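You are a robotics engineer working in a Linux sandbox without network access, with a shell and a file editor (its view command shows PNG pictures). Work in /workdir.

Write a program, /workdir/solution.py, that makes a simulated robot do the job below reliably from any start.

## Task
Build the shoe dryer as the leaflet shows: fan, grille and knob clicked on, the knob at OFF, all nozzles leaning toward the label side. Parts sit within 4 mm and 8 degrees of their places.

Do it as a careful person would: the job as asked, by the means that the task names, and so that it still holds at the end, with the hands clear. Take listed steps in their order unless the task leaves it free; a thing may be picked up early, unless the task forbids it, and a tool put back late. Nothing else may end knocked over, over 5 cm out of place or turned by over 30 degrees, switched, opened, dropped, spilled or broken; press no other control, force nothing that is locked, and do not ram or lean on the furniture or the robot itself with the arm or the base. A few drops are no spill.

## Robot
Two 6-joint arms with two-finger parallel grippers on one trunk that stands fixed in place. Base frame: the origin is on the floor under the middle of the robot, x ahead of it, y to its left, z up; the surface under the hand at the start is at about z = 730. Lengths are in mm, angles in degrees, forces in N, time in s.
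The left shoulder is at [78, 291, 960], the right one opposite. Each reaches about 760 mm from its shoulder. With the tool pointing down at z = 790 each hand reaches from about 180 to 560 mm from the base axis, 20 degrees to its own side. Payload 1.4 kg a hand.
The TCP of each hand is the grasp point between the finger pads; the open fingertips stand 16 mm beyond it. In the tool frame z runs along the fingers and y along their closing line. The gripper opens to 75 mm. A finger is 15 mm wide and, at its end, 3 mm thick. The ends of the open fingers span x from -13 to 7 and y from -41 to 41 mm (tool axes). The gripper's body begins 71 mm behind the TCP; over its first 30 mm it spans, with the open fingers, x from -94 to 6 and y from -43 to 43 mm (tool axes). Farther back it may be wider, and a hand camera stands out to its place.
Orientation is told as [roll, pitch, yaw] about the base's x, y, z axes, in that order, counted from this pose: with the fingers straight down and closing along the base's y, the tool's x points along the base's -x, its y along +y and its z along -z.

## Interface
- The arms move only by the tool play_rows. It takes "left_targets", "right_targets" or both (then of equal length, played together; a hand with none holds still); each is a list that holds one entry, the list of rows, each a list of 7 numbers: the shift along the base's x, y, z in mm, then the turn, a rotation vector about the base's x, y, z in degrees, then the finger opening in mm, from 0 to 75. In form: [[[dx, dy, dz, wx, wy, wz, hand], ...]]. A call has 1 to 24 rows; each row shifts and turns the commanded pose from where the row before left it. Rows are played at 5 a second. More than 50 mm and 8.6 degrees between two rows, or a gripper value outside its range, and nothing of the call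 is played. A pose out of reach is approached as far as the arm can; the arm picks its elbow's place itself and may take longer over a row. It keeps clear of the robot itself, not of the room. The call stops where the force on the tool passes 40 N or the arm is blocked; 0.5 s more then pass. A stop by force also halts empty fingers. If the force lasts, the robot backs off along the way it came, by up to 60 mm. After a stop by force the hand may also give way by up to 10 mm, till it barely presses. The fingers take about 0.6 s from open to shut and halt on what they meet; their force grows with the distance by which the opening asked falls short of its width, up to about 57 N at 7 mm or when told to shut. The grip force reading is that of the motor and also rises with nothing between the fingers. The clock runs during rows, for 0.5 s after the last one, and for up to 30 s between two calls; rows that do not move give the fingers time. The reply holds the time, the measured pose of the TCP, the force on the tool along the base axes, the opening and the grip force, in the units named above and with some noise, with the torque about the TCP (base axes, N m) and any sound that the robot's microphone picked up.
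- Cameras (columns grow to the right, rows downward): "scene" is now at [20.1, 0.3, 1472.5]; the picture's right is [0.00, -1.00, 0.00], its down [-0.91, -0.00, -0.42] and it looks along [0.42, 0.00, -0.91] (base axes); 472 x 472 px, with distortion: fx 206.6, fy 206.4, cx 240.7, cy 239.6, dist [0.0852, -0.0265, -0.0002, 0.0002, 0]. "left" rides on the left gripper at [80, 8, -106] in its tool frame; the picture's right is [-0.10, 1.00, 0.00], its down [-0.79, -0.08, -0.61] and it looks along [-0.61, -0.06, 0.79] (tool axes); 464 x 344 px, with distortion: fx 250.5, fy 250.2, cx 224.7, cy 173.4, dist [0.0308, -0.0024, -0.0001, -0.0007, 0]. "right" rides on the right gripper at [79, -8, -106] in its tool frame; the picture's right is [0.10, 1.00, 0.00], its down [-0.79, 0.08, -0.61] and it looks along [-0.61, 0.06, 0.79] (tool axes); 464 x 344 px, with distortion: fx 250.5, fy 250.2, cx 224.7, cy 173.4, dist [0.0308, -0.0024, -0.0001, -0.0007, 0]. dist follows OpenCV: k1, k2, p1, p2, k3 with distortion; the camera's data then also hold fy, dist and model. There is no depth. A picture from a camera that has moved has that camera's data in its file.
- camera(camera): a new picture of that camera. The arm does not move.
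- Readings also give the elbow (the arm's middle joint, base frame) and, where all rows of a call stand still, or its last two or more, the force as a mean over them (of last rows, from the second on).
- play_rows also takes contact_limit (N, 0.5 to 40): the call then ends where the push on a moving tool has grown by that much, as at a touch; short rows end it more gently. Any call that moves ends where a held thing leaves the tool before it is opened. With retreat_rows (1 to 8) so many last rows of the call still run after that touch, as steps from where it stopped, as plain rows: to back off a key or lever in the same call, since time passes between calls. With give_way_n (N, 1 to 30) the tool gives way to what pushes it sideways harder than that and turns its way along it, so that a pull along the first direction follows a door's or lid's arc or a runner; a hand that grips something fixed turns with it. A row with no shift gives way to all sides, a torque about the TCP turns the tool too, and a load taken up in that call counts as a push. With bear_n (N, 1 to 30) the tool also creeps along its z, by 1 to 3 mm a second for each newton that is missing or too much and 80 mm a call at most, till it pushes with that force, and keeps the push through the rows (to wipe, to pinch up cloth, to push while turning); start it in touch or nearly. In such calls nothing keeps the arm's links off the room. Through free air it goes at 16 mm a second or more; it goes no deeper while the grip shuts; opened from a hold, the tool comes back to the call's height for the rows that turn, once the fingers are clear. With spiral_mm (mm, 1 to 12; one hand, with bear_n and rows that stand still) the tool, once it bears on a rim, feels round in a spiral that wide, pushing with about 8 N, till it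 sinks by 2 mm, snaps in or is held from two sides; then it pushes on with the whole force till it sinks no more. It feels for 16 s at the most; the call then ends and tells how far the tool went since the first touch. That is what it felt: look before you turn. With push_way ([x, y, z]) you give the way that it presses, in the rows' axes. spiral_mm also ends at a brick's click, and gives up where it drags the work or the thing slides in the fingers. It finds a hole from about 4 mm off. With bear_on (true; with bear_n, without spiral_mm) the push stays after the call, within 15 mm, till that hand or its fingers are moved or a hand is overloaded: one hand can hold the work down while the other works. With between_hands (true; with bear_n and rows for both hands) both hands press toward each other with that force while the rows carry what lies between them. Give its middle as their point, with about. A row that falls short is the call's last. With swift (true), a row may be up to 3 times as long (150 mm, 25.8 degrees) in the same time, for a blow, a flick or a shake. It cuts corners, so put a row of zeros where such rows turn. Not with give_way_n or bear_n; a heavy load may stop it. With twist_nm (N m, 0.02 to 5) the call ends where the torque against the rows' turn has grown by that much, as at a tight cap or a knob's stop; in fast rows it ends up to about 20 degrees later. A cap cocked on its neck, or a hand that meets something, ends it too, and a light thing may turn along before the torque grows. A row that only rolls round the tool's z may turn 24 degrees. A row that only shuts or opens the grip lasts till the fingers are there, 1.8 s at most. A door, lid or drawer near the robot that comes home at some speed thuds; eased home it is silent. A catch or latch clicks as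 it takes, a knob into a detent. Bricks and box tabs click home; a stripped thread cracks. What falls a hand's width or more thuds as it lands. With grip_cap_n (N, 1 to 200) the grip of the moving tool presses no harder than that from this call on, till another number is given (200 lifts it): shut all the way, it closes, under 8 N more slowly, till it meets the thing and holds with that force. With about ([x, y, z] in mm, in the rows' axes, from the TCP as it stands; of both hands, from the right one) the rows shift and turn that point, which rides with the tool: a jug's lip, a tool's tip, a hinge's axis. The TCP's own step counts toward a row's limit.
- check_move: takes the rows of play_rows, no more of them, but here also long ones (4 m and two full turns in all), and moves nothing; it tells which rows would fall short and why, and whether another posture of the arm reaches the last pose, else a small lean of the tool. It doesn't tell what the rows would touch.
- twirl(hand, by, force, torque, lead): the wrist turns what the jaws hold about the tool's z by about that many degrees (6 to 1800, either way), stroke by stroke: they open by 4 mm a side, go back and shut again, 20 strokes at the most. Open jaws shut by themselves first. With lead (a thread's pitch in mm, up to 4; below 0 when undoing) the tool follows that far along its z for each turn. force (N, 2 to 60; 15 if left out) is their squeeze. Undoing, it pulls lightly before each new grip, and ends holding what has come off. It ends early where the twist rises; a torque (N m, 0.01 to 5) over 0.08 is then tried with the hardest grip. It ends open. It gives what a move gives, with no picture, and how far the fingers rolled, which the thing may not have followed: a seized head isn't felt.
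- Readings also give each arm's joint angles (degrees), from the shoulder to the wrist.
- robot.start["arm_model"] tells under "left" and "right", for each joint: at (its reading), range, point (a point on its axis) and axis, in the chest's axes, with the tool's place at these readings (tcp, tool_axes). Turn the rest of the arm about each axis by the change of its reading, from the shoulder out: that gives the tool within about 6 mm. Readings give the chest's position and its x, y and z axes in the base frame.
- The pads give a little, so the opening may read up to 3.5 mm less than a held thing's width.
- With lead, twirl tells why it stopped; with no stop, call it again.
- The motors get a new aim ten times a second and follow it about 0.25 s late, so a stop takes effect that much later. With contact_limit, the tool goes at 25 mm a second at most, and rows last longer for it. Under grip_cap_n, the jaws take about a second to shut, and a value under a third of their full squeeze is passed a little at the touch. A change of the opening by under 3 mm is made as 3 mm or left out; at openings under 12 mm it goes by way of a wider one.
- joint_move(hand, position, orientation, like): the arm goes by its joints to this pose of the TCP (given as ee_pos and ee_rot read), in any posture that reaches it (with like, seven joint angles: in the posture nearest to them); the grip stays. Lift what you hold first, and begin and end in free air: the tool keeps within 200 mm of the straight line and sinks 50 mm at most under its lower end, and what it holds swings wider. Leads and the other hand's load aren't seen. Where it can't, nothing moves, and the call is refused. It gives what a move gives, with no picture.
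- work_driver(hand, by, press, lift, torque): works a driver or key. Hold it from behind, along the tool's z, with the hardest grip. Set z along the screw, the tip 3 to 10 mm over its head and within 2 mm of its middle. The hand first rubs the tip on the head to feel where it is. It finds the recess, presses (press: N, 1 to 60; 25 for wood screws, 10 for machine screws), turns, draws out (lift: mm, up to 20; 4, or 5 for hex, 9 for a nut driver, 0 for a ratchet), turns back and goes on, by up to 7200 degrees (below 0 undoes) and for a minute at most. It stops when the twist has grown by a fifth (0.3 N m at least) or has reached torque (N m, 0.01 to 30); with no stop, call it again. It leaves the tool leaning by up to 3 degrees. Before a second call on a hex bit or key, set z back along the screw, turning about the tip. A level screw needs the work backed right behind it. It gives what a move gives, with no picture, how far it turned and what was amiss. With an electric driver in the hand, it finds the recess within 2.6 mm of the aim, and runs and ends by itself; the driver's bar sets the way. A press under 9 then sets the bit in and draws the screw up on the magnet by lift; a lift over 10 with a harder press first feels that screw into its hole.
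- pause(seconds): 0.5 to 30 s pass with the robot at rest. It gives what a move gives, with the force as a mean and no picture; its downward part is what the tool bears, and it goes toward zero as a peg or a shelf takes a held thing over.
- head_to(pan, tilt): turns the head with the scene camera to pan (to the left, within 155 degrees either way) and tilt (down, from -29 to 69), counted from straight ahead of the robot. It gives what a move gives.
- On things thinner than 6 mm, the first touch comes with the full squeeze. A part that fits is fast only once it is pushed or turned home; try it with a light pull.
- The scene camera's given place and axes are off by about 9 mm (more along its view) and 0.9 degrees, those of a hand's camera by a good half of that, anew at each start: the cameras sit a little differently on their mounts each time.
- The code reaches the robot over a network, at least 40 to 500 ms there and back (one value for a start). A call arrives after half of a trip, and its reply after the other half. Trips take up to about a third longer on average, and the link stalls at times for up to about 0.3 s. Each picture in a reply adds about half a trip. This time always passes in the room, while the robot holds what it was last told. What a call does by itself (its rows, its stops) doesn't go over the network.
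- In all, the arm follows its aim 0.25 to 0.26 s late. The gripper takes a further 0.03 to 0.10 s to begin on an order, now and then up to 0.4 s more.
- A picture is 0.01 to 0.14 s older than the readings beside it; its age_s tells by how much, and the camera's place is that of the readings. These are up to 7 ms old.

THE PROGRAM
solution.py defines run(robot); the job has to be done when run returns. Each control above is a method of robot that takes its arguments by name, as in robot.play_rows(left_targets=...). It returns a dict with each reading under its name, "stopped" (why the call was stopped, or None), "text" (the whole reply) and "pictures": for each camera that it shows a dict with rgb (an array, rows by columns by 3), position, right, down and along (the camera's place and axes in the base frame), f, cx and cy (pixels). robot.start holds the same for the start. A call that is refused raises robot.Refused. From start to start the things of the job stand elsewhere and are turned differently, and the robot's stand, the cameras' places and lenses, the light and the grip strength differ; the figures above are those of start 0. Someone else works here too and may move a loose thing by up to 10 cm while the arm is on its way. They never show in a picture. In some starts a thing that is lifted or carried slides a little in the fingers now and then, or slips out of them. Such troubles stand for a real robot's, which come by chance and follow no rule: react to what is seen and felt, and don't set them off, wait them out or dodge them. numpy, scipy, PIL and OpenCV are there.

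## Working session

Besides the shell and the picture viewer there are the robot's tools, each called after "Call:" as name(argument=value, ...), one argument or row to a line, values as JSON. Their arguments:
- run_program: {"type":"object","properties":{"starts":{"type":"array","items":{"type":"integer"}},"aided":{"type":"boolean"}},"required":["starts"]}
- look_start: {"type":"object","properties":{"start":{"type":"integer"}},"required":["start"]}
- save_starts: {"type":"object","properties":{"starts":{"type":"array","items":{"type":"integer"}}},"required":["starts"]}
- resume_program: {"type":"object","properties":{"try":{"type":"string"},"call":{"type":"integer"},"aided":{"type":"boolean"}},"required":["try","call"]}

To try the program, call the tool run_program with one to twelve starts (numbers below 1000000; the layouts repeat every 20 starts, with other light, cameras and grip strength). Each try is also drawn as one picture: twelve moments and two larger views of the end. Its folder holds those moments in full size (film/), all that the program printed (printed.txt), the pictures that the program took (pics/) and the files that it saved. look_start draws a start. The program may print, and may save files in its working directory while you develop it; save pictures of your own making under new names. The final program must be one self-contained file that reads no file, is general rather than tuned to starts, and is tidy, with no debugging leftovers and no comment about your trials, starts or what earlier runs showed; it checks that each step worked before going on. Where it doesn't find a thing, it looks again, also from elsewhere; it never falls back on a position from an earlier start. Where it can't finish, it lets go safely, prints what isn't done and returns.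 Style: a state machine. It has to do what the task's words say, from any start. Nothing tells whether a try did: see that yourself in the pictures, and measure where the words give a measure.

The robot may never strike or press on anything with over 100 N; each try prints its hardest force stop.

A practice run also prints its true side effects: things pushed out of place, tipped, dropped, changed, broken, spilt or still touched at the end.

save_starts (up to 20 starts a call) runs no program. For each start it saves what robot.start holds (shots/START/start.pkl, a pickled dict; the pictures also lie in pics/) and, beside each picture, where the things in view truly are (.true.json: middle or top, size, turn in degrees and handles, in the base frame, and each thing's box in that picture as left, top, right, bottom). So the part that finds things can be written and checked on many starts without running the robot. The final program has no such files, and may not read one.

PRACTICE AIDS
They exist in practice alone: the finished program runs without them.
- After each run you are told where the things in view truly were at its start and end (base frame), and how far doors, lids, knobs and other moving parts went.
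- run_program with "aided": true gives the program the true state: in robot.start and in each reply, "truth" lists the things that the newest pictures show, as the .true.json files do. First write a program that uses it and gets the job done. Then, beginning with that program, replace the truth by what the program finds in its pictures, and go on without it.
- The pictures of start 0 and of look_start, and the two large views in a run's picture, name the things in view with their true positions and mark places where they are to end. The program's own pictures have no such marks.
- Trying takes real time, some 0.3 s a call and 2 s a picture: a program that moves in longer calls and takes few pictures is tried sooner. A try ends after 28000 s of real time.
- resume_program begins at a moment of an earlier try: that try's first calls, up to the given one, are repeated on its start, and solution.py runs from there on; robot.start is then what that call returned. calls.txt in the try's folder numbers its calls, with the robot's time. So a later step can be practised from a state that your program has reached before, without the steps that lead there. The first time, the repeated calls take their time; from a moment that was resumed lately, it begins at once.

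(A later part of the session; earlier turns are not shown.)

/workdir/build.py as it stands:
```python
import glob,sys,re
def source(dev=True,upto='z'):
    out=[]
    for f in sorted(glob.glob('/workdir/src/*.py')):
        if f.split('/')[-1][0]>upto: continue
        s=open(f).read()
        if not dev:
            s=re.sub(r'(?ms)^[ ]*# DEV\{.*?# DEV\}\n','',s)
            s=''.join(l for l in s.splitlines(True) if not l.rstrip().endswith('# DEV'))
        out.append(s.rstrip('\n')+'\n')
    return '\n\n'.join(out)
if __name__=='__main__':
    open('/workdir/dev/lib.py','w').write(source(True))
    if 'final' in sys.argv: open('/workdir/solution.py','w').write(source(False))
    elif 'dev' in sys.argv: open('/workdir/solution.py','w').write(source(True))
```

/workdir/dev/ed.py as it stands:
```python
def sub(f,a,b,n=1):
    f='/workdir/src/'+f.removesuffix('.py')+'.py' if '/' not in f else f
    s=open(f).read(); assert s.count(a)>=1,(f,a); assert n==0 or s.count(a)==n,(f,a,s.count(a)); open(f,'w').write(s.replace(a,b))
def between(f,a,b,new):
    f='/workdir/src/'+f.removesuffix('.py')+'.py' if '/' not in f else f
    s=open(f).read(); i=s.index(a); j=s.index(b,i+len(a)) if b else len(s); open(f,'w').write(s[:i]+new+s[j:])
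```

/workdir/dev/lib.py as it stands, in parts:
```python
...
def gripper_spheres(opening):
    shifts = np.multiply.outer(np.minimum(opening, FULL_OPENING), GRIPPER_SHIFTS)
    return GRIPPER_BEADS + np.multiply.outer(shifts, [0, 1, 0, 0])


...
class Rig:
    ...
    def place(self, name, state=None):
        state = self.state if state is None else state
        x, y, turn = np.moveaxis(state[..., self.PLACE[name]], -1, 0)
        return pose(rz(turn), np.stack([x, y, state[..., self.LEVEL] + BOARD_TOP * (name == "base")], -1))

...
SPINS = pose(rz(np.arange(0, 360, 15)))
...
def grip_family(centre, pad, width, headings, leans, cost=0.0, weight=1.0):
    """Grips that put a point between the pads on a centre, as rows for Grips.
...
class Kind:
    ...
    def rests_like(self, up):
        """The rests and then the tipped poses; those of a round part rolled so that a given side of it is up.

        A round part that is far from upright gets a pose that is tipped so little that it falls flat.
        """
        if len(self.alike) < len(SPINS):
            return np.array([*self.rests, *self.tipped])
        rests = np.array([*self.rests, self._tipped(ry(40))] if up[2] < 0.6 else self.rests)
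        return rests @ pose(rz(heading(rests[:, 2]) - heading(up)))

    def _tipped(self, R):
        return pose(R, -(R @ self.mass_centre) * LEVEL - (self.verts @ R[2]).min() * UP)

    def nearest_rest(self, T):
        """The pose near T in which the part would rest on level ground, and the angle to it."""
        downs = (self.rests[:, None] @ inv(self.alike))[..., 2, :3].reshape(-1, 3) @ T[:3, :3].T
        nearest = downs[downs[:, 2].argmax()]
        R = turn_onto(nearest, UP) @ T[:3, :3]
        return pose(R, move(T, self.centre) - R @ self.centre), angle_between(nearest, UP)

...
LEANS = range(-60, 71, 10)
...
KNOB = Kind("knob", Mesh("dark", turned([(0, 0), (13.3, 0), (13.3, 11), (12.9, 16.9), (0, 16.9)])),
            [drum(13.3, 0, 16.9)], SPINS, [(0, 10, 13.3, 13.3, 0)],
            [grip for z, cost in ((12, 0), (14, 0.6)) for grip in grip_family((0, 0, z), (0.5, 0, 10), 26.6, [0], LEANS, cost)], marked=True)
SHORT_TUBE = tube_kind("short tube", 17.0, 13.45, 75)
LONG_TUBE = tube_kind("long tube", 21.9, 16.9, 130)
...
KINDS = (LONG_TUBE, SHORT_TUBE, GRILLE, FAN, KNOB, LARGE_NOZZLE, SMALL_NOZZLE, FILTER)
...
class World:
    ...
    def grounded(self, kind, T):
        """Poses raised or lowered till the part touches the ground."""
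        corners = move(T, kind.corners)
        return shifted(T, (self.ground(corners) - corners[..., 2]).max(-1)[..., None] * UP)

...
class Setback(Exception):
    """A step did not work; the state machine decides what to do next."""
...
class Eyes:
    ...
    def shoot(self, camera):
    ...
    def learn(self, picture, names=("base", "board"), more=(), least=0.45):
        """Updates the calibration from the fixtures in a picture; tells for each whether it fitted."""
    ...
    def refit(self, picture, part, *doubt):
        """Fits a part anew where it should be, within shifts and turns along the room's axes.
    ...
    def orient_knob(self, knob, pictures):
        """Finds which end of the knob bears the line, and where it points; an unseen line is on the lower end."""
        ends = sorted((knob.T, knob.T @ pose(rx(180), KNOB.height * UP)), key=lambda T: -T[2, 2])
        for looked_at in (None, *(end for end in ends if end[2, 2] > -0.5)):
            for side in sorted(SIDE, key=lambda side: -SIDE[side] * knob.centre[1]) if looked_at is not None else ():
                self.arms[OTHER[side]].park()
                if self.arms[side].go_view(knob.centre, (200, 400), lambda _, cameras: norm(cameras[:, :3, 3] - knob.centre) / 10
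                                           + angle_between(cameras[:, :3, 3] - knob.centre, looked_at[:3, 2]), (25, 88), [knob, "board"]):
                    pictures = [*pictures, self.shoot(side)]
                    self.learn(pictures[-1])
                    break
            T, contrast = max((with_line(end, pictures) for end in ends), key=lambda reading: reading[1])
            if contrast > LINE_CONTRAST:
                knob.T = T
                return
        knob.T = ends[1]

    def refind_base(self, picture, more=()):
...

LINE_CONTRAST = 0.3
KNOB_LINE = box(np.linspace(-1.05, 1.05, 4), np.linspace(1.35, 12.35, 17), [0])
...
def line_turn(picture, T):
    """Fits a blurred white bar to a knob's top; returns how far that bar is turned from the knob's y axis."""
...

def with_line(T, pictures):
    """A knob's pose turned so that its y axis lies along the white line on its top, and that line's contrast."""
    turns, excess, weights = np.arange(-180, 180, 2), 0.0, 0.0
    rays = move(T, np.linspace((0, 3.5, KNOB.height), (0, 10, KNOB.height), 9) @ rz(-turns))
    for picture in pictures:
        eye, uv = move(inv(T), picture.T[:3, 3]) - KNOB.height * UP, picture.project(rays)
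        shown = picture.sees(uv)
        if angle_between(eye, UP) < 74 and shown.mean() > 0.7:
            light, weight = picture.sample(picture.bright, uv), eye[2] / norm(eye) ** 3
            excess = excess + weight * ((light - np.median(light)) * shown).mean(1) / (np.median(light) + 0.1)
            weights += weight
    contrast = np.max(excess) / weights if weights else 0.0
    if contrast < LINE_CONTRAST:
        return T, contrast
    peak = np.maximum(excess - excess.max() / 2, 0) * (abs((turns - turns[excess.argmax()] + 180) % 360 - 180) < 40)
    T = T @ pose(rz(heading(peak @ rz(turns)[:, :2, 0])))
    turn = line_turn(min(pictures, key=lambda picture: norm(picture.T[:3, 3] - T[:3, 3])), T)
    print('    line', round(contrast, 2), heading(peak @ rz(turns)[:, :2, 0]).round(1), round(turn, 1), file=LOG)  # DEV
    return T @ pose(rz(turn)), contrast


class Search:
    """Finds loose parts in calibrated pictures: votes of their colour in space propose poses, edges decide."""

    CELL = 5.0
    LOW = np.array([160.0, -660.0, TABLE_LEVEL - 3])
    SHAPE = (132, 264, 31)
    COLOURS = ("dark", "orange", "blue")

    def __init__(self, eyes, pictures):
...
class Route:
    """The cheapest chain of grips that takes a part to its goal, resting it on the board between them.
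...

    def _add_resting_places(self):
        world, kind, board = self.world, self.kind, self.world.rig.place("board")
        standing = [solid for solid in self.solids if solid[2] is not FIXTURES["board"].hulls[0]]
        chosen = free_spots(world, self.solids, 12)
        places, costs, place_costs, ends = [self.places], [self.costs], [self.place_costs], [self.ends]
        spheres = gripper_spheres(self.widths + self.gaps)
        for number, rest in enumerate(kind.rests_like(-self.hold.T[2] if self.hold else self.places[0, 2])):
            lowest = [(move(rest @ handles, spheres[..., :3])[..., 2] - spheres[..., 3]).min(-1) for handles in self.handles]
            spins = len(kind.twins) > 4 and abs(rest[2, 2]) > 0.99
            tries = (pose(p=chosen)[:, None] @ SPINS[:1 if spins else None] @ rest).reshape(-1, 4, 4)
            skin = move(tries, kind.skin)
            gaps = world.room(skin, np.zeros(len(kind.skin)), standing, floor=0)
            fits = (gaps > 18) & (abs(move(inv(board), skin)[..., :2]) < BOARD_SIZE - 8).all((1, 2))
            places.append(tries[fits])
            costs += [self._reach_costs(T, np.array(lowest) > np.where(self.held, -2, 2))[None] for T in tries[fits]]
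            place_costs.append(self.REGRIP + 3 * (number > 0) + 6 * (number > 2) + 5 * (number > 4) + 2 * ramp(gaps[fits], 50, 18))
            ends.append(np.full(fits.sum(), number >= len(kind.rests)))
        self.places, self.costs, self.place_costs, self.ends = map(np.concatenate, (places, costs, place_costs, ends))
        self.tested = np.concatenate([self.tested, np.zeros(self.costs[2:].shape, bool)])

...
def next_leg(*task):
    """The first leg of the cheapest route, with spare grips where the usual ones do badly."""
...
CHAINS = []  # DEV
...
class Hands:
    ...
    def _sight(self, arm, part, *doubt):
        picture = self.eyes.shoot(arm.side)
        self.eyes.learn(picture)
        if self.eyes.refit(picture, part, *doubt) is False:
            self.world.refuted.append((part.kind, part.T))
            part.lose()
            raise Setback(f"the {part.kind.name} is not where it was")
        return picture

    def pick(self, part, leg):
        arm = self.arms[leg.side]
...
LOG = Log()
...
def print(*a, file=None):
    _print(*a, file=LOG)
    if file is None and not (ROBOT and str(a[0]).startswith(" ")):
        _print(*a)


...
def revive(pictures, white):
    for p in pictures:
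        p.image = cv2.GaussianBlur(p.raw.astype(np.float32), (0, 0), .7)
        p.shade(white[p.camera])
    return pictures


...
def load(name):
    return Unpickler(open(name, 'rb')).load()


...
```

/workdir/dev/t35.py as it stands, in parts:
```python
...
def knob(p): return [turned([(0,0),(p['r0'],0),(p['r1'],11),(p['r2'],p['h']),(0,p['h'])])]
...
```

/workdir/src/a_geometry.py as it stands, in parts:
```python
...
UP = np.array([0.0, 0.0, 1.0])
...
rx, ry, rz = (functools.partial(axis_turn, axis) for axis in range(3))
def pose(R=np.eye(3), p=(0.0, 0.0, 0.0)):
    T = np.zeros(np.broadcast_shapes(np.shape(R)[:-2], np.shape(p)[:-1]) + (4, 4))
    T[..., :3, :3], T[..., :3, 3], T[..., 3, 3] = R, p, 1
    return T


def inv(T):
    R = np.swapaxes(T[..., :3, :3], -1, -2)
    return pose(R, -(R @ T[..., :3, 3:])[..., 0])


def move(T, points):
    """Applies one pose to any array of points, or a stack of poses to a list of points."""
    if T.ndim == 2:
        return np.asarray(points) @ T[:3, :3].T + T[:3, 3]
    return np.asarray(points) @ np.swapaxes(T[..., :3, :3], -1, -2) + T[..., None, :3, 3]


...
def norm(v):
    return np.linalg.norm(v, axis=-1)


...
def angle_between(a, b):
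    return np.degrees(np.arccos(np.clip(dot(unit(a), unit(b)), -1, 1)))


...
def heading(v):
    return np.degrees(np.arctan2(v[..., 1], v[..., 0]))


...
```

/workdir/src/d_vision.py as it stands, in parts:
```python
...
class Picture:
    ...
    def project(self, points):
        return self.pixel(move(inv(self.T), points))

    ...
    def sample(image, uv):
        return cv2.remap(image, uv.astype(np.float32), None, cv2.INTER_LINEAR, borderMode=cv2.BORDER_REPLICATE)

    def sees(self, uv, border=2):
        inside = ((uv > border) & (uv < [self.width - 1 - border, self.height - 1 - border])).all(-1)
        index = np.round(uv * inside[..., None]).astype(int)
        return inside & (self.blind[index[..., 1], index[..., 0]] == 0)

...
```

View /workdir/v/a.png

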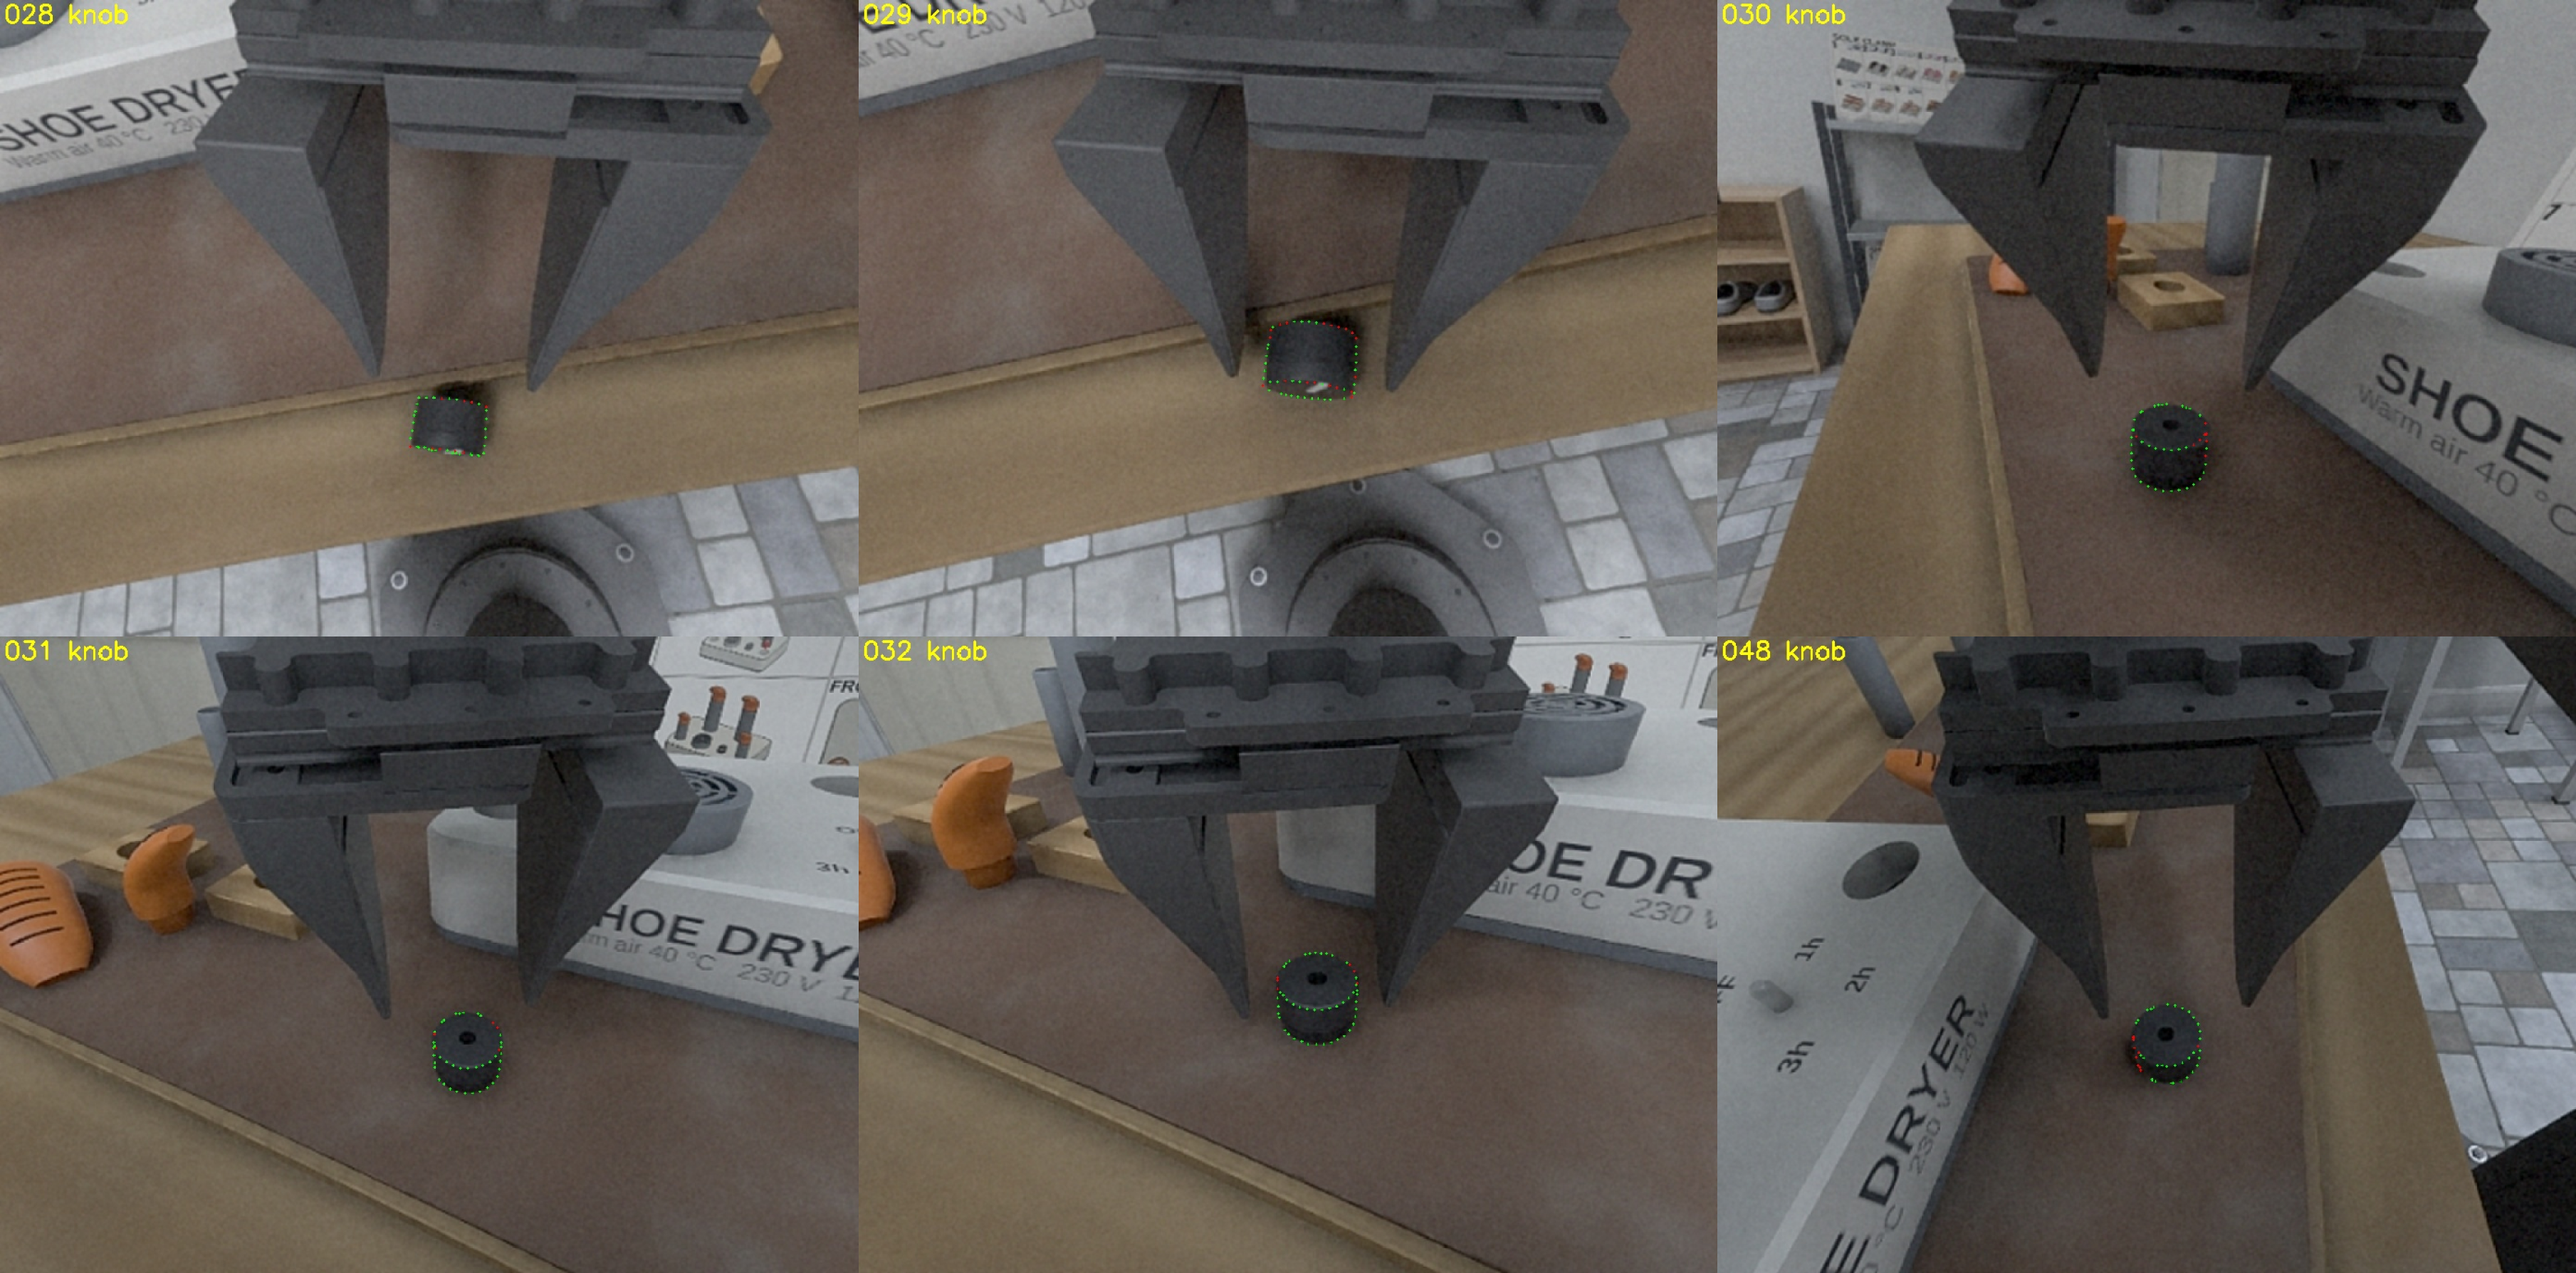

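```bash
cd /workdir/dev; cat > /tmp/e1.py <<'E'
from ed import *
sub('i_find','LINE_CONTRAST = 0.3','LINE_CONTRAST = 0.42')
between('i_find','def with_line(T, pictures):','class Search:','''def knob_face(T, pictures):
    """Of a knob's top: how many pixels show a square millimetre of it, the contrast of a white line there, and that line's turn."""
    turns, excess, detail = np.arange(-180, 180, 2), np.zeros(180), 1e-9
    rays = move(T, np.linspace((0, 3.5, KNOB.height), (0, 10, KNOB.height), 9) @ rz(-turns))
    for picture in pictures:
        eye, uv = move(inv(T), picture.T[:3, 3]) - KNOB.height * UP, picture.project(rays)
        shown = picture.sees(uv)
        if angle_between(eye, UP) < 74 and shown.mean() > 0.7:
            light, pixels = picture.sample(picture.bright, uv), picture.f[0] ** 2 * eye[2] / norm(eye) ** 3
            excess += pixels * ((light - np.median(light)) * shown).mean(1) / (np.median(light) + 0.1)
            detail += pixels
    peak = np.maximum(excess - excess.max() / 2, 0) * (abs((turns - turns[excess.argmax()] + 180) % 360 - 180) < 40)
    return detail, excess.max() / detail, heading(peak @ rz(turns)[:, :2, 0])


def with_line(T, pictures):
    """A knob's pose turned so that the white line is on its top, along its y axis, and whether that line is seen.

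    If it is not, and the top is clearly the end that the pictures show better, the line is on the other end.
    """
    ends = T, T @ pose(rx(180), KNOB.height * UP)
    detail, contrast, turn = np.transpose([knob_face(end, pictures) for end in ends])
    top = contrast.argmax()
    print('    line', round(contrast[top], 2), top, detail.round(2), turn[top].round(1), file=LOG)  # DEV
    if contrast[top] < LINE_CONTRAST:
        return ends[int(detail[0] > detail[1] + 0.3)], False
    T = ends[top] @ pose(rz(turn[top]))
    return T @ pose(rz(line_turn(min(pictures, key=lambda picture: norm(picture.T[:3, 3] - T[:3, 3])), T))), True


''')
sub('i_eyes','''        """Finds which end of the knob bears the line, and where it points; an unseen line is on the lower end."""''','''        """Finds which end of the knob bears the line, and where it points; if need be, with a look at each end."""''')
sub('i_eyes','''            T, contrast = max((with_line(end, pictures) for end in ends), key=lambda reading: reading[1])
            if contrast > LINE_CONTRAST:
                knob.T = T
                return
        knob.T = ends[1]
''','''            knob.T, seen = with_line(ends[1], pictures)
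            if seen:
                return
''')
sub('k_hands','''        picture = self.eyes.shoot(arm.side)
        self.eyes.learn(picture)
        if self.eyes.refit(picture, part, *doubt) is False:''','''        picture, axis = self.eyes.shoot(arm.side), part.T[:3, 2]
        self.eyes.learn(picture)
        if self.eyes.refit(picture, part, *doubt) is False:''')
sub('k_hands','''            raise Setback(f"the {part.kind.name} is not where it was")
        return picture''','''            raise Setback(f"the {part.kind.name} is not where it was")
        if part.T[:3, 2] @ axis < 0:
            raise Setback(f"the {part.kind.name} lies the other way round")
        return picture''')
E
PYTHONPATH=. python3 /tmp/e1.py; sed -n '/^class Picture/,/def sample/p' ../src/d_vision.py | head -50
```

```text
class Picture:
    """One camera picture with its lens model, its pose T and the pixels that the robot covers."""

    def __init__(self, camera, data, opening=None):
        self.camera, self.opening = camera, opening
        self.raw = np.asarray(data["rgb"])[..., :3]
        self.image = cv2.GaussianBlur(self.raw.astype(np.float32), (0, 0), 0.7)
        self.height, self.width = self.raw.shape[:2]
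        self.focal = np.array([data["f"], data.get("fy", data["f"])], float)
        self.middle = np.array([data["cx"], data["cy"]], float)
        self.lens = np.array(data.get("dist", np.zeros(5)), float)
        u, _, v = np.linalg.svd(np.c_[data["right"], data["down"], data["along"]])
        self.told = self.T = pose(u @ v, data["position"])
        self.blind = np.zeros((self.height, self.width), np.uint8)
        self.tones, self.bright, self.joints = {}, None, None

    def pixel(self, points):
        """Projects points given in the camera's frame."""
        flat = points[..., :2] / np.maximum(points[..., 2:], 1.0)
        x, y = flat[..., 0], flat[..., 1]
        k1, k2, p1, p2 = self.lens[:4]
        r = np.minimum(x * x + y * y, 2.6)
        gain = 1 + k1 * r + k2 * r * r
        bent = np.stack([x * gain + 2 * p1 * x * y + p2 * (r + 2 * x * x),
                         y * gain + p1 * (r + 2 * y * y) + 2 * p2 * x * y], -1)
        return bent * self.focal + self.middle

    def project(self, points):
        return self.pixel(move(inv(self.T), points))

    def on_level(self, uv, z):
        """Where the rays through pixels meet the level plane at height z."""
        uv = np.asarray(uv, float)
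        ray = np.concatenate([(uv - self.middle) / self.focal, np.ones(uv.shape[:-1] + (1,))], -1) * 100
        for _ in range(6):
            ray[..., :2] += (uv - self.pixel(ray)) / self.focal * 90
        ray = ray @ self.T[:3, :3].T
        return self.T[:3, 3] + ray * ((z - self.T[2, 3]) / np.minimum(ray[..., 2:], -1.0))

    @staticmethod
    def sample(image, uv):
```

```bash
cd /workdir; sed -i 's/picture.f\[0\] \*\* 2/picture.focal.prod()/' src/i_find.py; python3 build.py dev; cd dev; cat > t84.py <<'E'
import lib,sys,time
from lib import *
w,white,P=lib.load('/workdir/runs/050_start46/find136.pkl');revive(P,white)
job=lib.load('/workdir/runs/050_start46/state142.pkl');k=[p for p in job.world.parts if p.kind is KNOB][0]
for e in (k.T,k.T@pose(rx(180),KNOB.height*UP)): print(e[:3,2].round(2),knob_face(e,P))
job=lib.load('/workdir/runs/050_start46/state484.pkl');k=[p for p in job.world.parts if p.kind is KNOB][0];seat=job.steps[2][0]
print([r[2,2].round(2) for r in KNOB.rests])
k.T=k.T@pose(rx(180),KNOB.height*UP)
for i in range(4):
    t=time.time();leg=next_leg(job.world,k,job.rig.place('base')@seat.T,seat.depth,None,[]);print(CHAINS,round(time.time()-t,1))
    if leg is None or leg.final: break
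    print(' axis',leg.target[:3,2].round(2),leg.width,leg.gap)
    k.T=job.world.grounded(KNOB,KNOB.nearest_rest(leg.target)[0])
E
python3 t84.py
```

```text
[ 0.97 -0.25 -0.  ] (np.float64(0.23254940955077644), np.float64(0.15498368160578962), np.float64(-116.16556411879837))
[-0.97  0.25  0.  ] (np.float64(0.024006381819165402), np.float64(0.1247830443368848), np.float64(-32.131588948022646))
[np.float64(1.0), np.float64(-1.0), np.float64(0.0)]
[None, None] 7.5
```

```bash
cd /workdir; sed -i 's/detail\[0\] > detail\[1\] + 0.3/detail[0] > detail[1] + 0.2/' src/i_find.py; python3 build.py dev; cd dev; cat > t85.py <<'E'
import lib,sys,time
from lib import *
job=lib.load('/workdir/runs/050_start46/state286.pkl');w=job.world
names=sys.argv[1].split(',');rng=np.random.default_rng(1)
for kind in KINDS:
    if kind.name.replace(' ','_') not in names: continue
    seat=[s for s in job.seats if s.kind is kind][0];k=[p for p in w.parts if p.kind is kind][0];old=k.T;goal=job.rig.place('base')@seat.T
    for r in kind.rests[1:]:
      for yaw in map(int,sys.argv[2].split(',')):
        k.T=w.grounded(kind,pose(rz(yaw),(350,170,745))@r);out=[];t=time.time()
        for i in range(5):
            leg=next_leg(w,k,goal,seat.depth,None,[])
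            if leg is None: out.append(None);break
            out.append((round(float(leg.cost),1),leg.side[0],round(float(angle_between(-(leg.source@leg.grip)[:3,2],UP))),round(float(angle_between(-(leg.target@leg.grip)[:3,2],UP))),'tilt',round(float(angle_between(leg.target[:3,2],UP)))))
            if leg.final: break
            k.T=w.grounded(kind,kind.nearest_rest(leg.target)[0])
        print(kind.name,round(float(angle_between(r[:3,2],UP))),yaw,out,round(time.time()-t),flush=True)
    k.T=old
E
export OMP_NUM_THREADS=1; python3 t85.py knob,filter 0,100,200 > /tmp/a.txt & python3 t85.py grille,fan 0,100,200 > /tmp/b.txt; wait; cat /tmp/a.txt /tmp/b.txt
```

```text
Traceback (most recent call last):
  File "/workdir/dev/t85.py", line 17, in <module>
    print(kind.name,round(float(angle_between(r[:3,2],UP))),yaw,out,round(time.time()-t),flush=True)
    ~~~~~^^^^^^^^^^^^^^^^^^^^^^^^^^^^^^^^^^^^^^^^^^^^^^^^^^^^^^^^^^^^^^^^^^^^^^^^^^^^^^^^^^^^^^^^^^^
TypeError: print() got an unexpected keyword argument 'flush'
Traceback (most recent call last):
  File "/workdir/dev/t85.py", line 17, in <module>
    print(kind.name,round(float(angle_between(r[:3,2],UP))),yaw,out,round(time.time()-t),flush=True)
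    ~~~~~^^^^^^^^^^^^^^^^^^^^^^^^^^^^^^^^^^^^^^^^^^^^^^^^^^^^^^^^^^^^^^^^^^^^^^^^^^^^^^^^^^^^^^^^^^^
TypeError: print() got an unexpected keyword argument 'flush'
```

```bash
cd /workdir/dev; sed -i 's/,flush=True//' t85.py; export OMP_NUM_THREADS=1; python3 t85.py knob,filter 0,100,200 > /tmp/a.txt & python3 t85.py grille,fan 0,100,200 > /tmp/b.txt; wait; cat /tmp/a.txt /tmp/b.txt
```

```text
knob 180 0 [None] 7
knob 180 100 [None] 8
knob 180 200 [None] 7
knob 90 0 [(18.4, 'r', 41, 11, 'tilt', 40), (1.3, 'r', 20, 20, 'tilt', 0)] 10
knob 90 100 [(18.7, 'l', 5, 53, 'tilt', 40), (1.2, 'r', 0, 0, 'tilt', 0)] 16
knob 90 200 [(13.2, 'l', 50, 40, 'tilt', 0), (1.0, 'l', 0, 0, 'tilt', 0)] 14
filter 90 0 [(6.8, 'l', 31, 60, 'tilt', 0)] 0
filter 90 100 [(11.0, 'l', 37, 60, 'tilt', 0)] 1
filter 90 200 [(10.7, 'l', 50, 40, 'tilt', 0), (1.0, 'l', 0, 0, 'tilt', 0)] 1
grille 180 0 [(19.2, 'r', 53, 37, 'tilt', 90), (5.0, 'r', 41, 50, 'tilt', 0)] 14
grille 180 100 [(19.2, 'r', 53, 37, 'tilt', 90), (5.0, 'r', 41, 50, 'tilt', 0)] 16
grille 180 200 [(19.6, 'l', 36, 54, 'tilt', 90), (5.7, 'r', 21, 70, 'tilt', 0)] 22
grille 90 0 [(5.9, 'l', 31, 60, 'tilt', 0)] 0
grille 90 100 [(8.1, 'l', 41, 50, 'tilt', 0)] 0
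grille 90 200 [(6.3, 'l', 30, 70, 'tilt', 0)] 0
fan 134 0 [(30.4, 'r', 16, 51, 'tilt', 90), (17.5, 'l', 21, 31, 'tilt', 40), None] 28
fan 134 100 [(20.8, 'r', 58, 41, 'tilt', 40), None] 24
fan 134 200 [(30.6, 'l', 12, 39, 'tilt', 90), (17.5, 'l', 21, 31, 'tilt', 40), None] 32
fan 90 0 [(18.1, 'l', 21, 31, 'tilt', 40), None] 22
fan 90 100 [(18.8, 'l', 24, 27, 'tilt', 40), None] 31
fan 90 200 [(18.6, 'l', 15, 50, 'tilt', 40), None] 19
fan 180 0 [(31.3, 'l', 40, 50, 'tilt', 90), (17.9, 'r', 21, 31, 'tilt', 40), None] 34
fan 180 100 [(31.3, 'l', 40, 50, 'tilt', 90), (17.9, 'r', 21, 31, 'tilt', 40), None] 34
fan 180 200 [(31.1, 'r', 57, 34, 'tilt', 90), (17.6, 'r', 21, 31, 'tilt', 40), None] 34
```

```bash
cd /workdir/dev; cat > /tmp/e1.py <<'E'
from ed import *
sub('f_parts','''            [grip for z, cost in ((12, 0), (14, 0.6)) for grip in grip_family((0, 0, z), (0.5, 0, 10), 26.6, [0], LEANS, cost)], marked=True)''',
'''            [grip for z, cost in ((12, 0), (14, 0.6)) for grip in grip_family((0, 0, z), (0.5, 0, 10), 26.6, [0], LEANS, cost)]
            + grip_family((0, 0, 7), (0.5, 0, 11), 26.6, [0], (-145, -130, 130, 145), 2.5, weight=0), marked=True)''')
E
PYTHONPATH=. python3 /tmp/e1.py; cd ..; python3 build.py dev; cd dev; python3 t85.py knob 0,100; python3 t84.py
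```

```text
knob 180 0 [None] 7
knob 180 100 [None] 8
knob 90 0 [(18.4, 'r', 41, 11, 'tilt', 40), (1.3, 'r', 20, 20, 'tilt', 0)] 10
knob 90 100 [(18.7, 'l', 5, 53, 'tilt', 40), (1.2, 'r', 0, 0, 'tilt', 0)] 16
[ 0.97 -0.25 -0.  ] (np.float64(0.23254940955077644), np.float64(0.15498368160578962), np.float64(-116.16556411879837))
[-0.97  0.25  0.  ] (np.float64(0.024006381819165402), np.float64(0.1247830443368848), np.float64(-32.131588948022646))
[np.float64(1.0), np.float64(-1.0), np.float64(0.0)]
[None, None] 7.9
```

```bash
cd /workdir/dev; cat > t86.py <<'E'
import lib,sys,time
from lib import *
job=lib.load('/workdir/runs/050_start46/state484.pkl');k=[p for p in job.world.parts if p.kind is KNOB][0];seat=job.steps[2][0]
k.T=job.world.grounded(KNOB,KNOB.nearest_rest(k.T@pose(rx(180),KNOB.height*UP))[0]);print(k.T.round(1))
print(len(KNOB.grips.tools),np.unique(angle_between(-KNOB.grips.tools[:,:3,2],UP).round(),return_counts=True))
r=Route(job.world,k,job.rig.place('base')@seat.T,seat.depth,None,[],spare=int(sys.argv[1]))
print(r.costs.shape,np.isfinite(r.costs[0]).sum(),r.tested[0].sum(),r.tested.sum())
f=np.isfinite(r.costs).any(1)
tilt=angle_between(r.places[:,:3,2],UP).round()
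for t in np.unique(tilt[2:]):
    s=np.flatnonzero(tilt==t);s=s[s>1];print(t,len(s),'shared with source',(f[s]&f[0]).any((1,2)).sum(),'with goal',(f[s]&f[1]).any((1,2)).sum(),'any',f[s].any((1,2)).sum())
E
python3 t86.py 0; python3 t86.py 1
```

```text
[[  0.9  -0.5   0.  346.2]
 [ -0.5  -0.9   0.  164.3]
 [  0.   -0.   -1.  757.1]
 [  0.    0.    0.    1. ]]
768 (array([  0.,  10.,  20.,  30.,  40.,  50.,  60.,  70., 130., 145.]), array([48, 96, 96, 96, 96, 96, 96, 48, 48, 48]))
(1137, 1, 2, 768) 71 24 55
0.0 279 shared with source 0 with goal 279 any 279
40.0 288 shared with source 0 with goal 288 any 288
90.0 288 shared with source 0 with goal 197 any 288
180.0 280 shared with source 279 with goal 0 any 280
[[  0.9  -0.5   0.  346.2]
 [ -0.5  -0.9   0.  164.3]
 [  0.   -0.   -1.  757.1]
 [  0.    0.    0.    1. ]]
768 (array([  0.,  10.,  20.,  30.,  40.,  50.,  60.,  70., 130., 145.]), array([48, 96, 96, 96, 96, 96, 96, 48, 48, 48]))
(1137, 1, 2, 1008) 236 24 69
0.0 279 shared with source 0 with goal 279 any 279
40.0 288 shared with source 0 with goal 288 any 288
90.0 288 shared with source 0 with goal 217 any 288
180.0 280 shared with source 279 with goal 0 any 280
```

```bash
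cd /workdir/dev; cat > /tmp/e1.py <<'E'
from ed import *
sub('j_plan','''        for number, rest in enumerate(kind.rests_like(-self.hold.T[2] if self.hold else self.places[0, 2])):
''','''        ahead, _, up = self.places[0, :3, :3]
        toward_hand = -self.hold.T[2, :3] if self.hold else up - ahead * (up[2] < -0.9)
        for number, rest in enumerate(kind.rests_like(toward_hand)):
''')
E
PYTHONPATH=. python3 /tmp/e1.py; cd ..; python3 build.py dev; cd dev; python3 t85.py knob 0,100,200 | head -3; python3 t84.py | tail -5
```

```text
knob 180 0 [None] 8
knob 180 100 [None] 8
knob 180 200 [None] 8
[ 0.97 -0.25 -0.  ] (np.float64(0.23254940955077644), np.float64(0.15498368160578962), np.float64(-116.16556411879837))
[-0.97  0.25  0.  ] (np.float64(0.024006381819165402), np.float64(0.1247830443368848), np.float64(-32.131588948022646))
[np.float64(1.0), np.float64(-1.0), np.float64(0.0)]
[None, None] 7.8
```

```bash
cd /workdir/dev; cat >> t86.py <<'E'
g=np.flatnonzero(angle_between(-r.grips[:,:3,2],UP)>100)
rest=KNOB.rests_like(r.places[0,2,:3]-r.places[0,0,:3])[2];S=gripper_spheres(r.widths+r.gaps)
print(rest.round(2))
for i in g[:96]:
    a=(r.places[0]@r.grips[i]);b=rest@r.grips[i]
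    if b[2,2]<-0.5 : print(i,'src',a[:3,2].round(2),'camx',a[2,0].round(2),r.costs[0,0,:,i].round(1),'low',(move(a,S[i,:,:3])[:,2]-S[i,:,3]).min().round(1)-740,'lying',b[:3,2].round(2),b[2,0].round(2),(move(b,S[i,:,:3])[:,2]-S[i,:,3]).min().round(1),f[tilt==90][...,i].sum())
E
python3 t86.py 0 | tail -45
```

```text
[[  0.9  -0.5   0.  346.2]
 [ -0.5  -0.9   0.  164.3]
 [  0.   -0.   -1.  757.1]
 [  0.    0.    0.    1. ]]
768 (array([  0.,  10.,  20.,  30.,  40.,  50.,  60.,  70., 130., 145.]), array([48, 96, 96, 96, 96, 96, 96, 48, 48, 48]))
(1133, 1, 2, 768) 71 24 54
0.0 276 shared with source 0 with goal 276 any 276
40.0 288 shared with source 0 with goal 261 any 288
90.0 286 shared with source 0 with goal 174 any 286
180.0 281 shared with source 280 with goal 0 any 281
[[ 0.52  0.84 -0.13  1.02]
 [-0.07 -0.11 -0.99  7.93]
 [-0.85  0.52  0.   13.19]
 [ 0.    0.    0.    1.  ]]
30 src [ 0.65 -0.4  -0.64] camx 0.77 [inf inf] low -20.899999999999977 lying [ 0.31 -0.69 -0.65] -0.55 -6.7 0
62 src [ 0.53 -0.56 -0.64] camx 0.77 [inf inf] low -20.899999999999977 lying [ 0.47 -0.71 -0.53] -0.44 -10.5 0
253 src [ 0.56  0.53 -0.64] camx -0.77 [0.9 1.5] low 1.8999999999999773 lying [-0.61 -0.57 -0.56] 0.47 -25.7 0
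284 src [ 0.5   0.27 -0.82] camx -0.57 [0.4 1.4] low 2.2000000000000455 lying [-0.38 -0.78 -0.5 ] 0.72 -43.7 0
285 src [ 0.67  0.37 -0.64] camx -0.77 [0.6 inf] low 1.8999999999999773 lying [-0.45 -0.59 -0.67] 0.57 -17.9 0
316 src [ 0.56  0.13 -0.82] camx -0.57 [inf 0.3] low 2.2000000000000455 lying [-0.24 -0.79 -0.56] 0.8 -36.6 0
317 src [ 0.75  0.18 -0.64] camx -0.77 [0.4 0.4] low 1.8999999999999773 lying [-0.26 -0.61 -0.74] 0.63 -8.0 0
348 src [ 0.57 -0.02 -0.82] camx -0.57 [inf 0.4] low 2.2000000000000455 lying [-0.09 -0.81 -0.57] 0.82 -28.5 0
349 src [ 0.77 -0.02 -0.64] camx -0.77 [0.6 0.7] low 1.8999999999999773 lying [-0.06 -0.64 -0.77] 0.64 0.8 0
380 src [ 0.55 -0.16 -0.82] camx -0.57 [inf 1.5] low 2.2000000000000455 lying [ 0.05 -0.83 -0.55] 0.79 -38.3 0
381 src [ 0.73 -0.22 -0.64] camx -0.77 [1.1 1.6] low 1.8999999999999773 lying [ 0.13 -0.67 -0.73] 0.62 -10.2 0
413 src [ 0.65 -0.4  -0.64] camx -0.77 [1.3 inf] low 1.8999999999999773 lying [ 0.31 -0.69 -0.65] 0.55 -19.7 0
445 src [ 0.53 -0.56 -0.64] camx -0.77 [0.8 inf] low 1.8999999999999773 lying [ 0.47 -0.71 -0.53] 0.44 -27.0 0
638 src [ 0.56  0.53 -0.64] camx 0.77 [0.7 inf] low -20.899999999999977 lying [-0.61 -0.57 -0.56] -0.47 -9.8 0
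670 src [ 0.67  0.37 -0.64] camx 0.77 [0.9 inf] low -20.899999999999977 lying [-0.45 -0.59 -0.67] -0.57 -5.7 0
671 src [ 0.5   0.27 -0.82] camx 0.57 [0.8 inf] low 2.5 lying [-0.38 -0.78 -0.5 ] -0.72 -9.9 0
702 src [ 0.75  0.18 -0.64] camx 0.77 [inf inf] low -20.899999999999977 lying [-0.26 -0.61 -0.74] -0.63 -0.4 0
703 src [ 0.56  0.13 -0.82] camx 0.57 [inf inf] low 2.5 lying [-0.24 -0.79 -0.56] -0.8 -7.7 0
734 src [ 0.77 -0.02 -0.64] camx 0.77 [inf inf] low -20.899999999999977 lying [-0.06 -0.64 -0.77] -0.64 4.5 222
735 src [ 0.57 -0.02 -0.82] camx 0.57 [inf 1.3] low 2.5 lying [-0.09 -0.81 -0.57] -0.82 -6.0 0
766 src [ 0.73 -0.22 -0.64] camx 0.77 [inf inf] low -20.899999999999977 lying [ 0.13 -0.67 -0.73] -0.62 -1.6 0
767 src [ 0.55 -0.16 -0.82] camx 0.57 [inf inf] low 2.5 lying [ 0.05 -0.83 -0.55] -0.79 -8.2 0
```

```bash
cd /workdir/dev; cat > /tmp/e1.py <<'E'
from ed import *
sub('j_plan','''        ahead, _, up = self.places[0, :3, :3]
        toward_hand = -self.hold.T[2, :3] if self.hold else up - ahead * (up[2] < -0.9)
        for number, rest in enumerate(kind.rests_like(toward_hand)):
''','''        for number, rest in enumerate(kind.rests_like(self._upper_side())):
''')
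sub('j_plan','''    def _add_resting_places(self):''','''    def _upper_side(self):
        """The side of the part that the hand is on, or comes from: above, and for a part upside down the robot's side."""
        if self.hold:
            return -self.hold.T[2, :3]
        ahead, _, up = self.places[0, :3, :3]
        return up if up[2] > -0.9 else up + min(SPINS[:, :3, 0], key=ahead.dot)

    def _add_resting_places(self):''')
sub('f_parts','grip_family((0, 0, 7), (0.5, 0, 11), 26.6, [0], (-145, -130, 130, 145), 2.5, weight=0)','grip_family((0, 0, 5.5), (0.5, 0, 11.5), 26.6, [0], (-129, 129), 2.5, weight=0)')
E
PYTHONPATH=. python3 /tmp/e1.py; cd ..; python3 build.py dev; cd dev; python3 t85.py knob 0,100,200 | head -3; python3 t84.py | tail -5
```

```text
Still running in the background as job /tmp/bash_jobs.1000/bfbc8f3d2582 (pid 4707).
```

```bash
cat /tmp/bash_jobs.1000/bfbc8f3d2582/stdout /tmp/bash_jobs.1000/bfbc8f3d2582/stderr; ps aux | grep "t8[45]" | head; free -m
```

```text
               total        used        free      shared  buff/cache   available
Mem:            3984         489        3449          13         288        3494
Swap:              0           0           0
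```

```bash
kill -- -$(cat /tmp/bash_jobs.1000/bfbc8f3d2582/pid); cd /workdir/dev; cat > t86.py <<'E'
import lib,sys,time
from lib import *
job=lib.load('/workdir/runs/050_start46/state484.pkl');k=[p for p in job.world.parts if p.kind is KNOB][0];seat=job.steps[2][0]
k.T=job.world.grounded(KNOB,KNOB.nearest_rest(k.T@pose(rx(180),KNOB.height*UP))[0])
n=[0];old=Route._chain
def ch(self,via):
    r=old(self,via);n[0]+=1
    if n[0]<12 or n[0]%40==0: print(n[0],round(time.time()-t),[(int(p),round(float(angle_between(self.places[p,:3,2],UP))),int(a),int(g)) for p,a,g,_ in r[0]],round(r[1],1))
    return r
Route._chain=ch;t=time.time()
r=Route(job.world,k,job.rig.place('base')@seat.T,seat.depth,None,[],spare=int(sys.argv[1]))
print(n,r.leg and r.chain,time.time()-t,r.costs.shape,np.isfinite(r.costs[0]).sum(),r.tested[0].sum(),r.tested.sum())
E
timeout 400 python3 -u t86.py 0
```

```text
1 0 [] inf
2 1 [(0, 180, 0, 328), (678, 90, 0, 686)] 21.2
3 1 [(0, 180, 1, 208), (499, 180, 0, 328), (666, 90, 0, 672)] 34.1
4 1 [(0, 180, 1, 238), (500, 180, 0, 328), (677, 90, 1, 316), (154, 0, 1, 337)] 34.8
5 1 [(0, 180, 0, 508), (313, 180, 1, 328), (719, 90, 0, 316), (103, 0, 0, 306)] 34.9
6 2 [(0, 180, 1, 208), (498, 180, 0, 328), (676, 90, 1, 316), (152, 0, 1, 397)] 35.0
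7 2 [(0, 180, 1, 238), (360, 180, 1, 328), (720, 90, 0, 316), (107, 0, 0, 246)] 35.1
8 2 [(0, 180, 1, 178), (332, 180, 0, 328), (652, 90, 1, 316), (8, 0, 0, 246)] 35.2
9 2 [(0, 180, 1, 238), (385, 180, 1, 328), (718, 90, 0, 316), (108, 0, 0, 246)] 35.2
10 2 [(0, 180, 1, 178), (283, 180, 0, 328), (653, 90, 1, 316), (17, 0, 0, 6)] 35.2
11 2 [(0, 180, 1, 238), (336, 180, 1, 328), (575, 90, 0, 316), (106, 0, 0, 246)] 35.3
40 7 [(0, 180, 1, 238), (310, 180, 0, 328), (631, 90, 1, 316), (43, 0, 0, 6)] 36.3
80 14 [(0, 180, 0, 448), (478, 180, 0, 328), (568, 90, 0, 316), (49, 0, 1, 66)] 38.5
120 20 [(0, 180, 1, 148), (307, 180, 0, 328), (813, 90, 0, 316), (114, 0, 0, 6)] 40.1
[128] [('right', [346.0, 164.0, 757.0], 51), ('right', [343.0, 9.0, 757.0], 51), ('left', [343.0, 9.0, 757.0], 51), ('left', [346.0, 97.0, 753.0], 39), ('right', [346.0, 97.0, 753.0], 50), ('right', [341.0, -71.0, 740.0], 40), ('left', [341.0, -71.0, 740.0], 0), ('left', [456.0, 33.0, 800.0], 0)] 20.880420684814453 (1133, 1, 2, 720) 8 36 9287
```

```bash
cd /workdir/dev; cat > /tmp/e1.py <<'E'
from ed import *
sub('f_parts','grip_family((0, 0, 5.5), (0.5, 0, 11.5), 26.6, [0], (-129, 129), 2.5, weight=0), marked=True)','grip_family((0, 0, 5.5), (0.5, 0, 11), 26.6, [0], (-150, -140, 140, 150), 2.5, weight=0),\n            marked=True, topples=[(0.94, 0, -0.34)])')
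sub('f_parts','''        rests = np.array([*self.rests, self._tipped(ry(40))] if up[2] < 0.6 else self.rests)
''','''        rests = np.array([*self.rests, *([self._tipped(ry(40))] if up[2] < 0.6 else []), *(self.tipped if up[2] < -0.6 else [])])
''')
E
PYTHONPATH=. python3 /tmp/e1.py; cd ..; python3 build.py dev; cd dev; timeout 200 python3 -u t86.py 0 | tail -4;  timeout 300 python3 -u t85.py knob 0,100,200 | head -3
```

```text
9 1 [(0, 180, 0, 348)] 19.5
10 2 [(0, 180, 0, 348)] 19.5
11 2 [(0, 180, 0, 348)] 19.5
[16] [('left', [346.0, 164.0, 757.0], 30), ('left', [346.0, 162.0, 762.0], 40)] 1.889237642288208 (1421, 1, 2, 768) 74 24 272
knob 180 0 [(19.8, 'l', 30, 40, 'tilt', 110), (18.9, 'l', 8, 46, 'tilt', 40), (1.1, 'l', 0, 0, 'tilt', 0)] 29
knob 180 100 [(19.8, 'l', 30, 40, 'tilt', 110), (19.1, 'l', 7, 44, 'tilt', 40), (0.9, 'l', 10, 10, 'tilt', 0)] 41
knob 180 200 [(19.8, 'l', 30, 40, 'tilt', 110), (19.6, 'l', 12, 38, 'tilt', 40), (0.9, 'l', 10, 10, 'tilt', 0)] 34Traceback (most recent call last):
  File "/workdir/dev/t85.py", line 17, in <module>
    print(kind.name,round(float(angle_between(r[:3,2],UP))),yaw,out,round(time.time()-t))
    ~~~~~^^^^^^^^^^^^^^^^^^^^^^^^^^^^^^^^^^^^^^^^^^^^^^^^^^^^^^^^^^^^^^^^^^^^^^^^^^^^^^^^
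  File "/workdir/dev/lib.py", line 2944, in print
    _print(*a)
    ~~~~~~^^^^
BrokenPipeError: [Errno 32] Broken pipe
```

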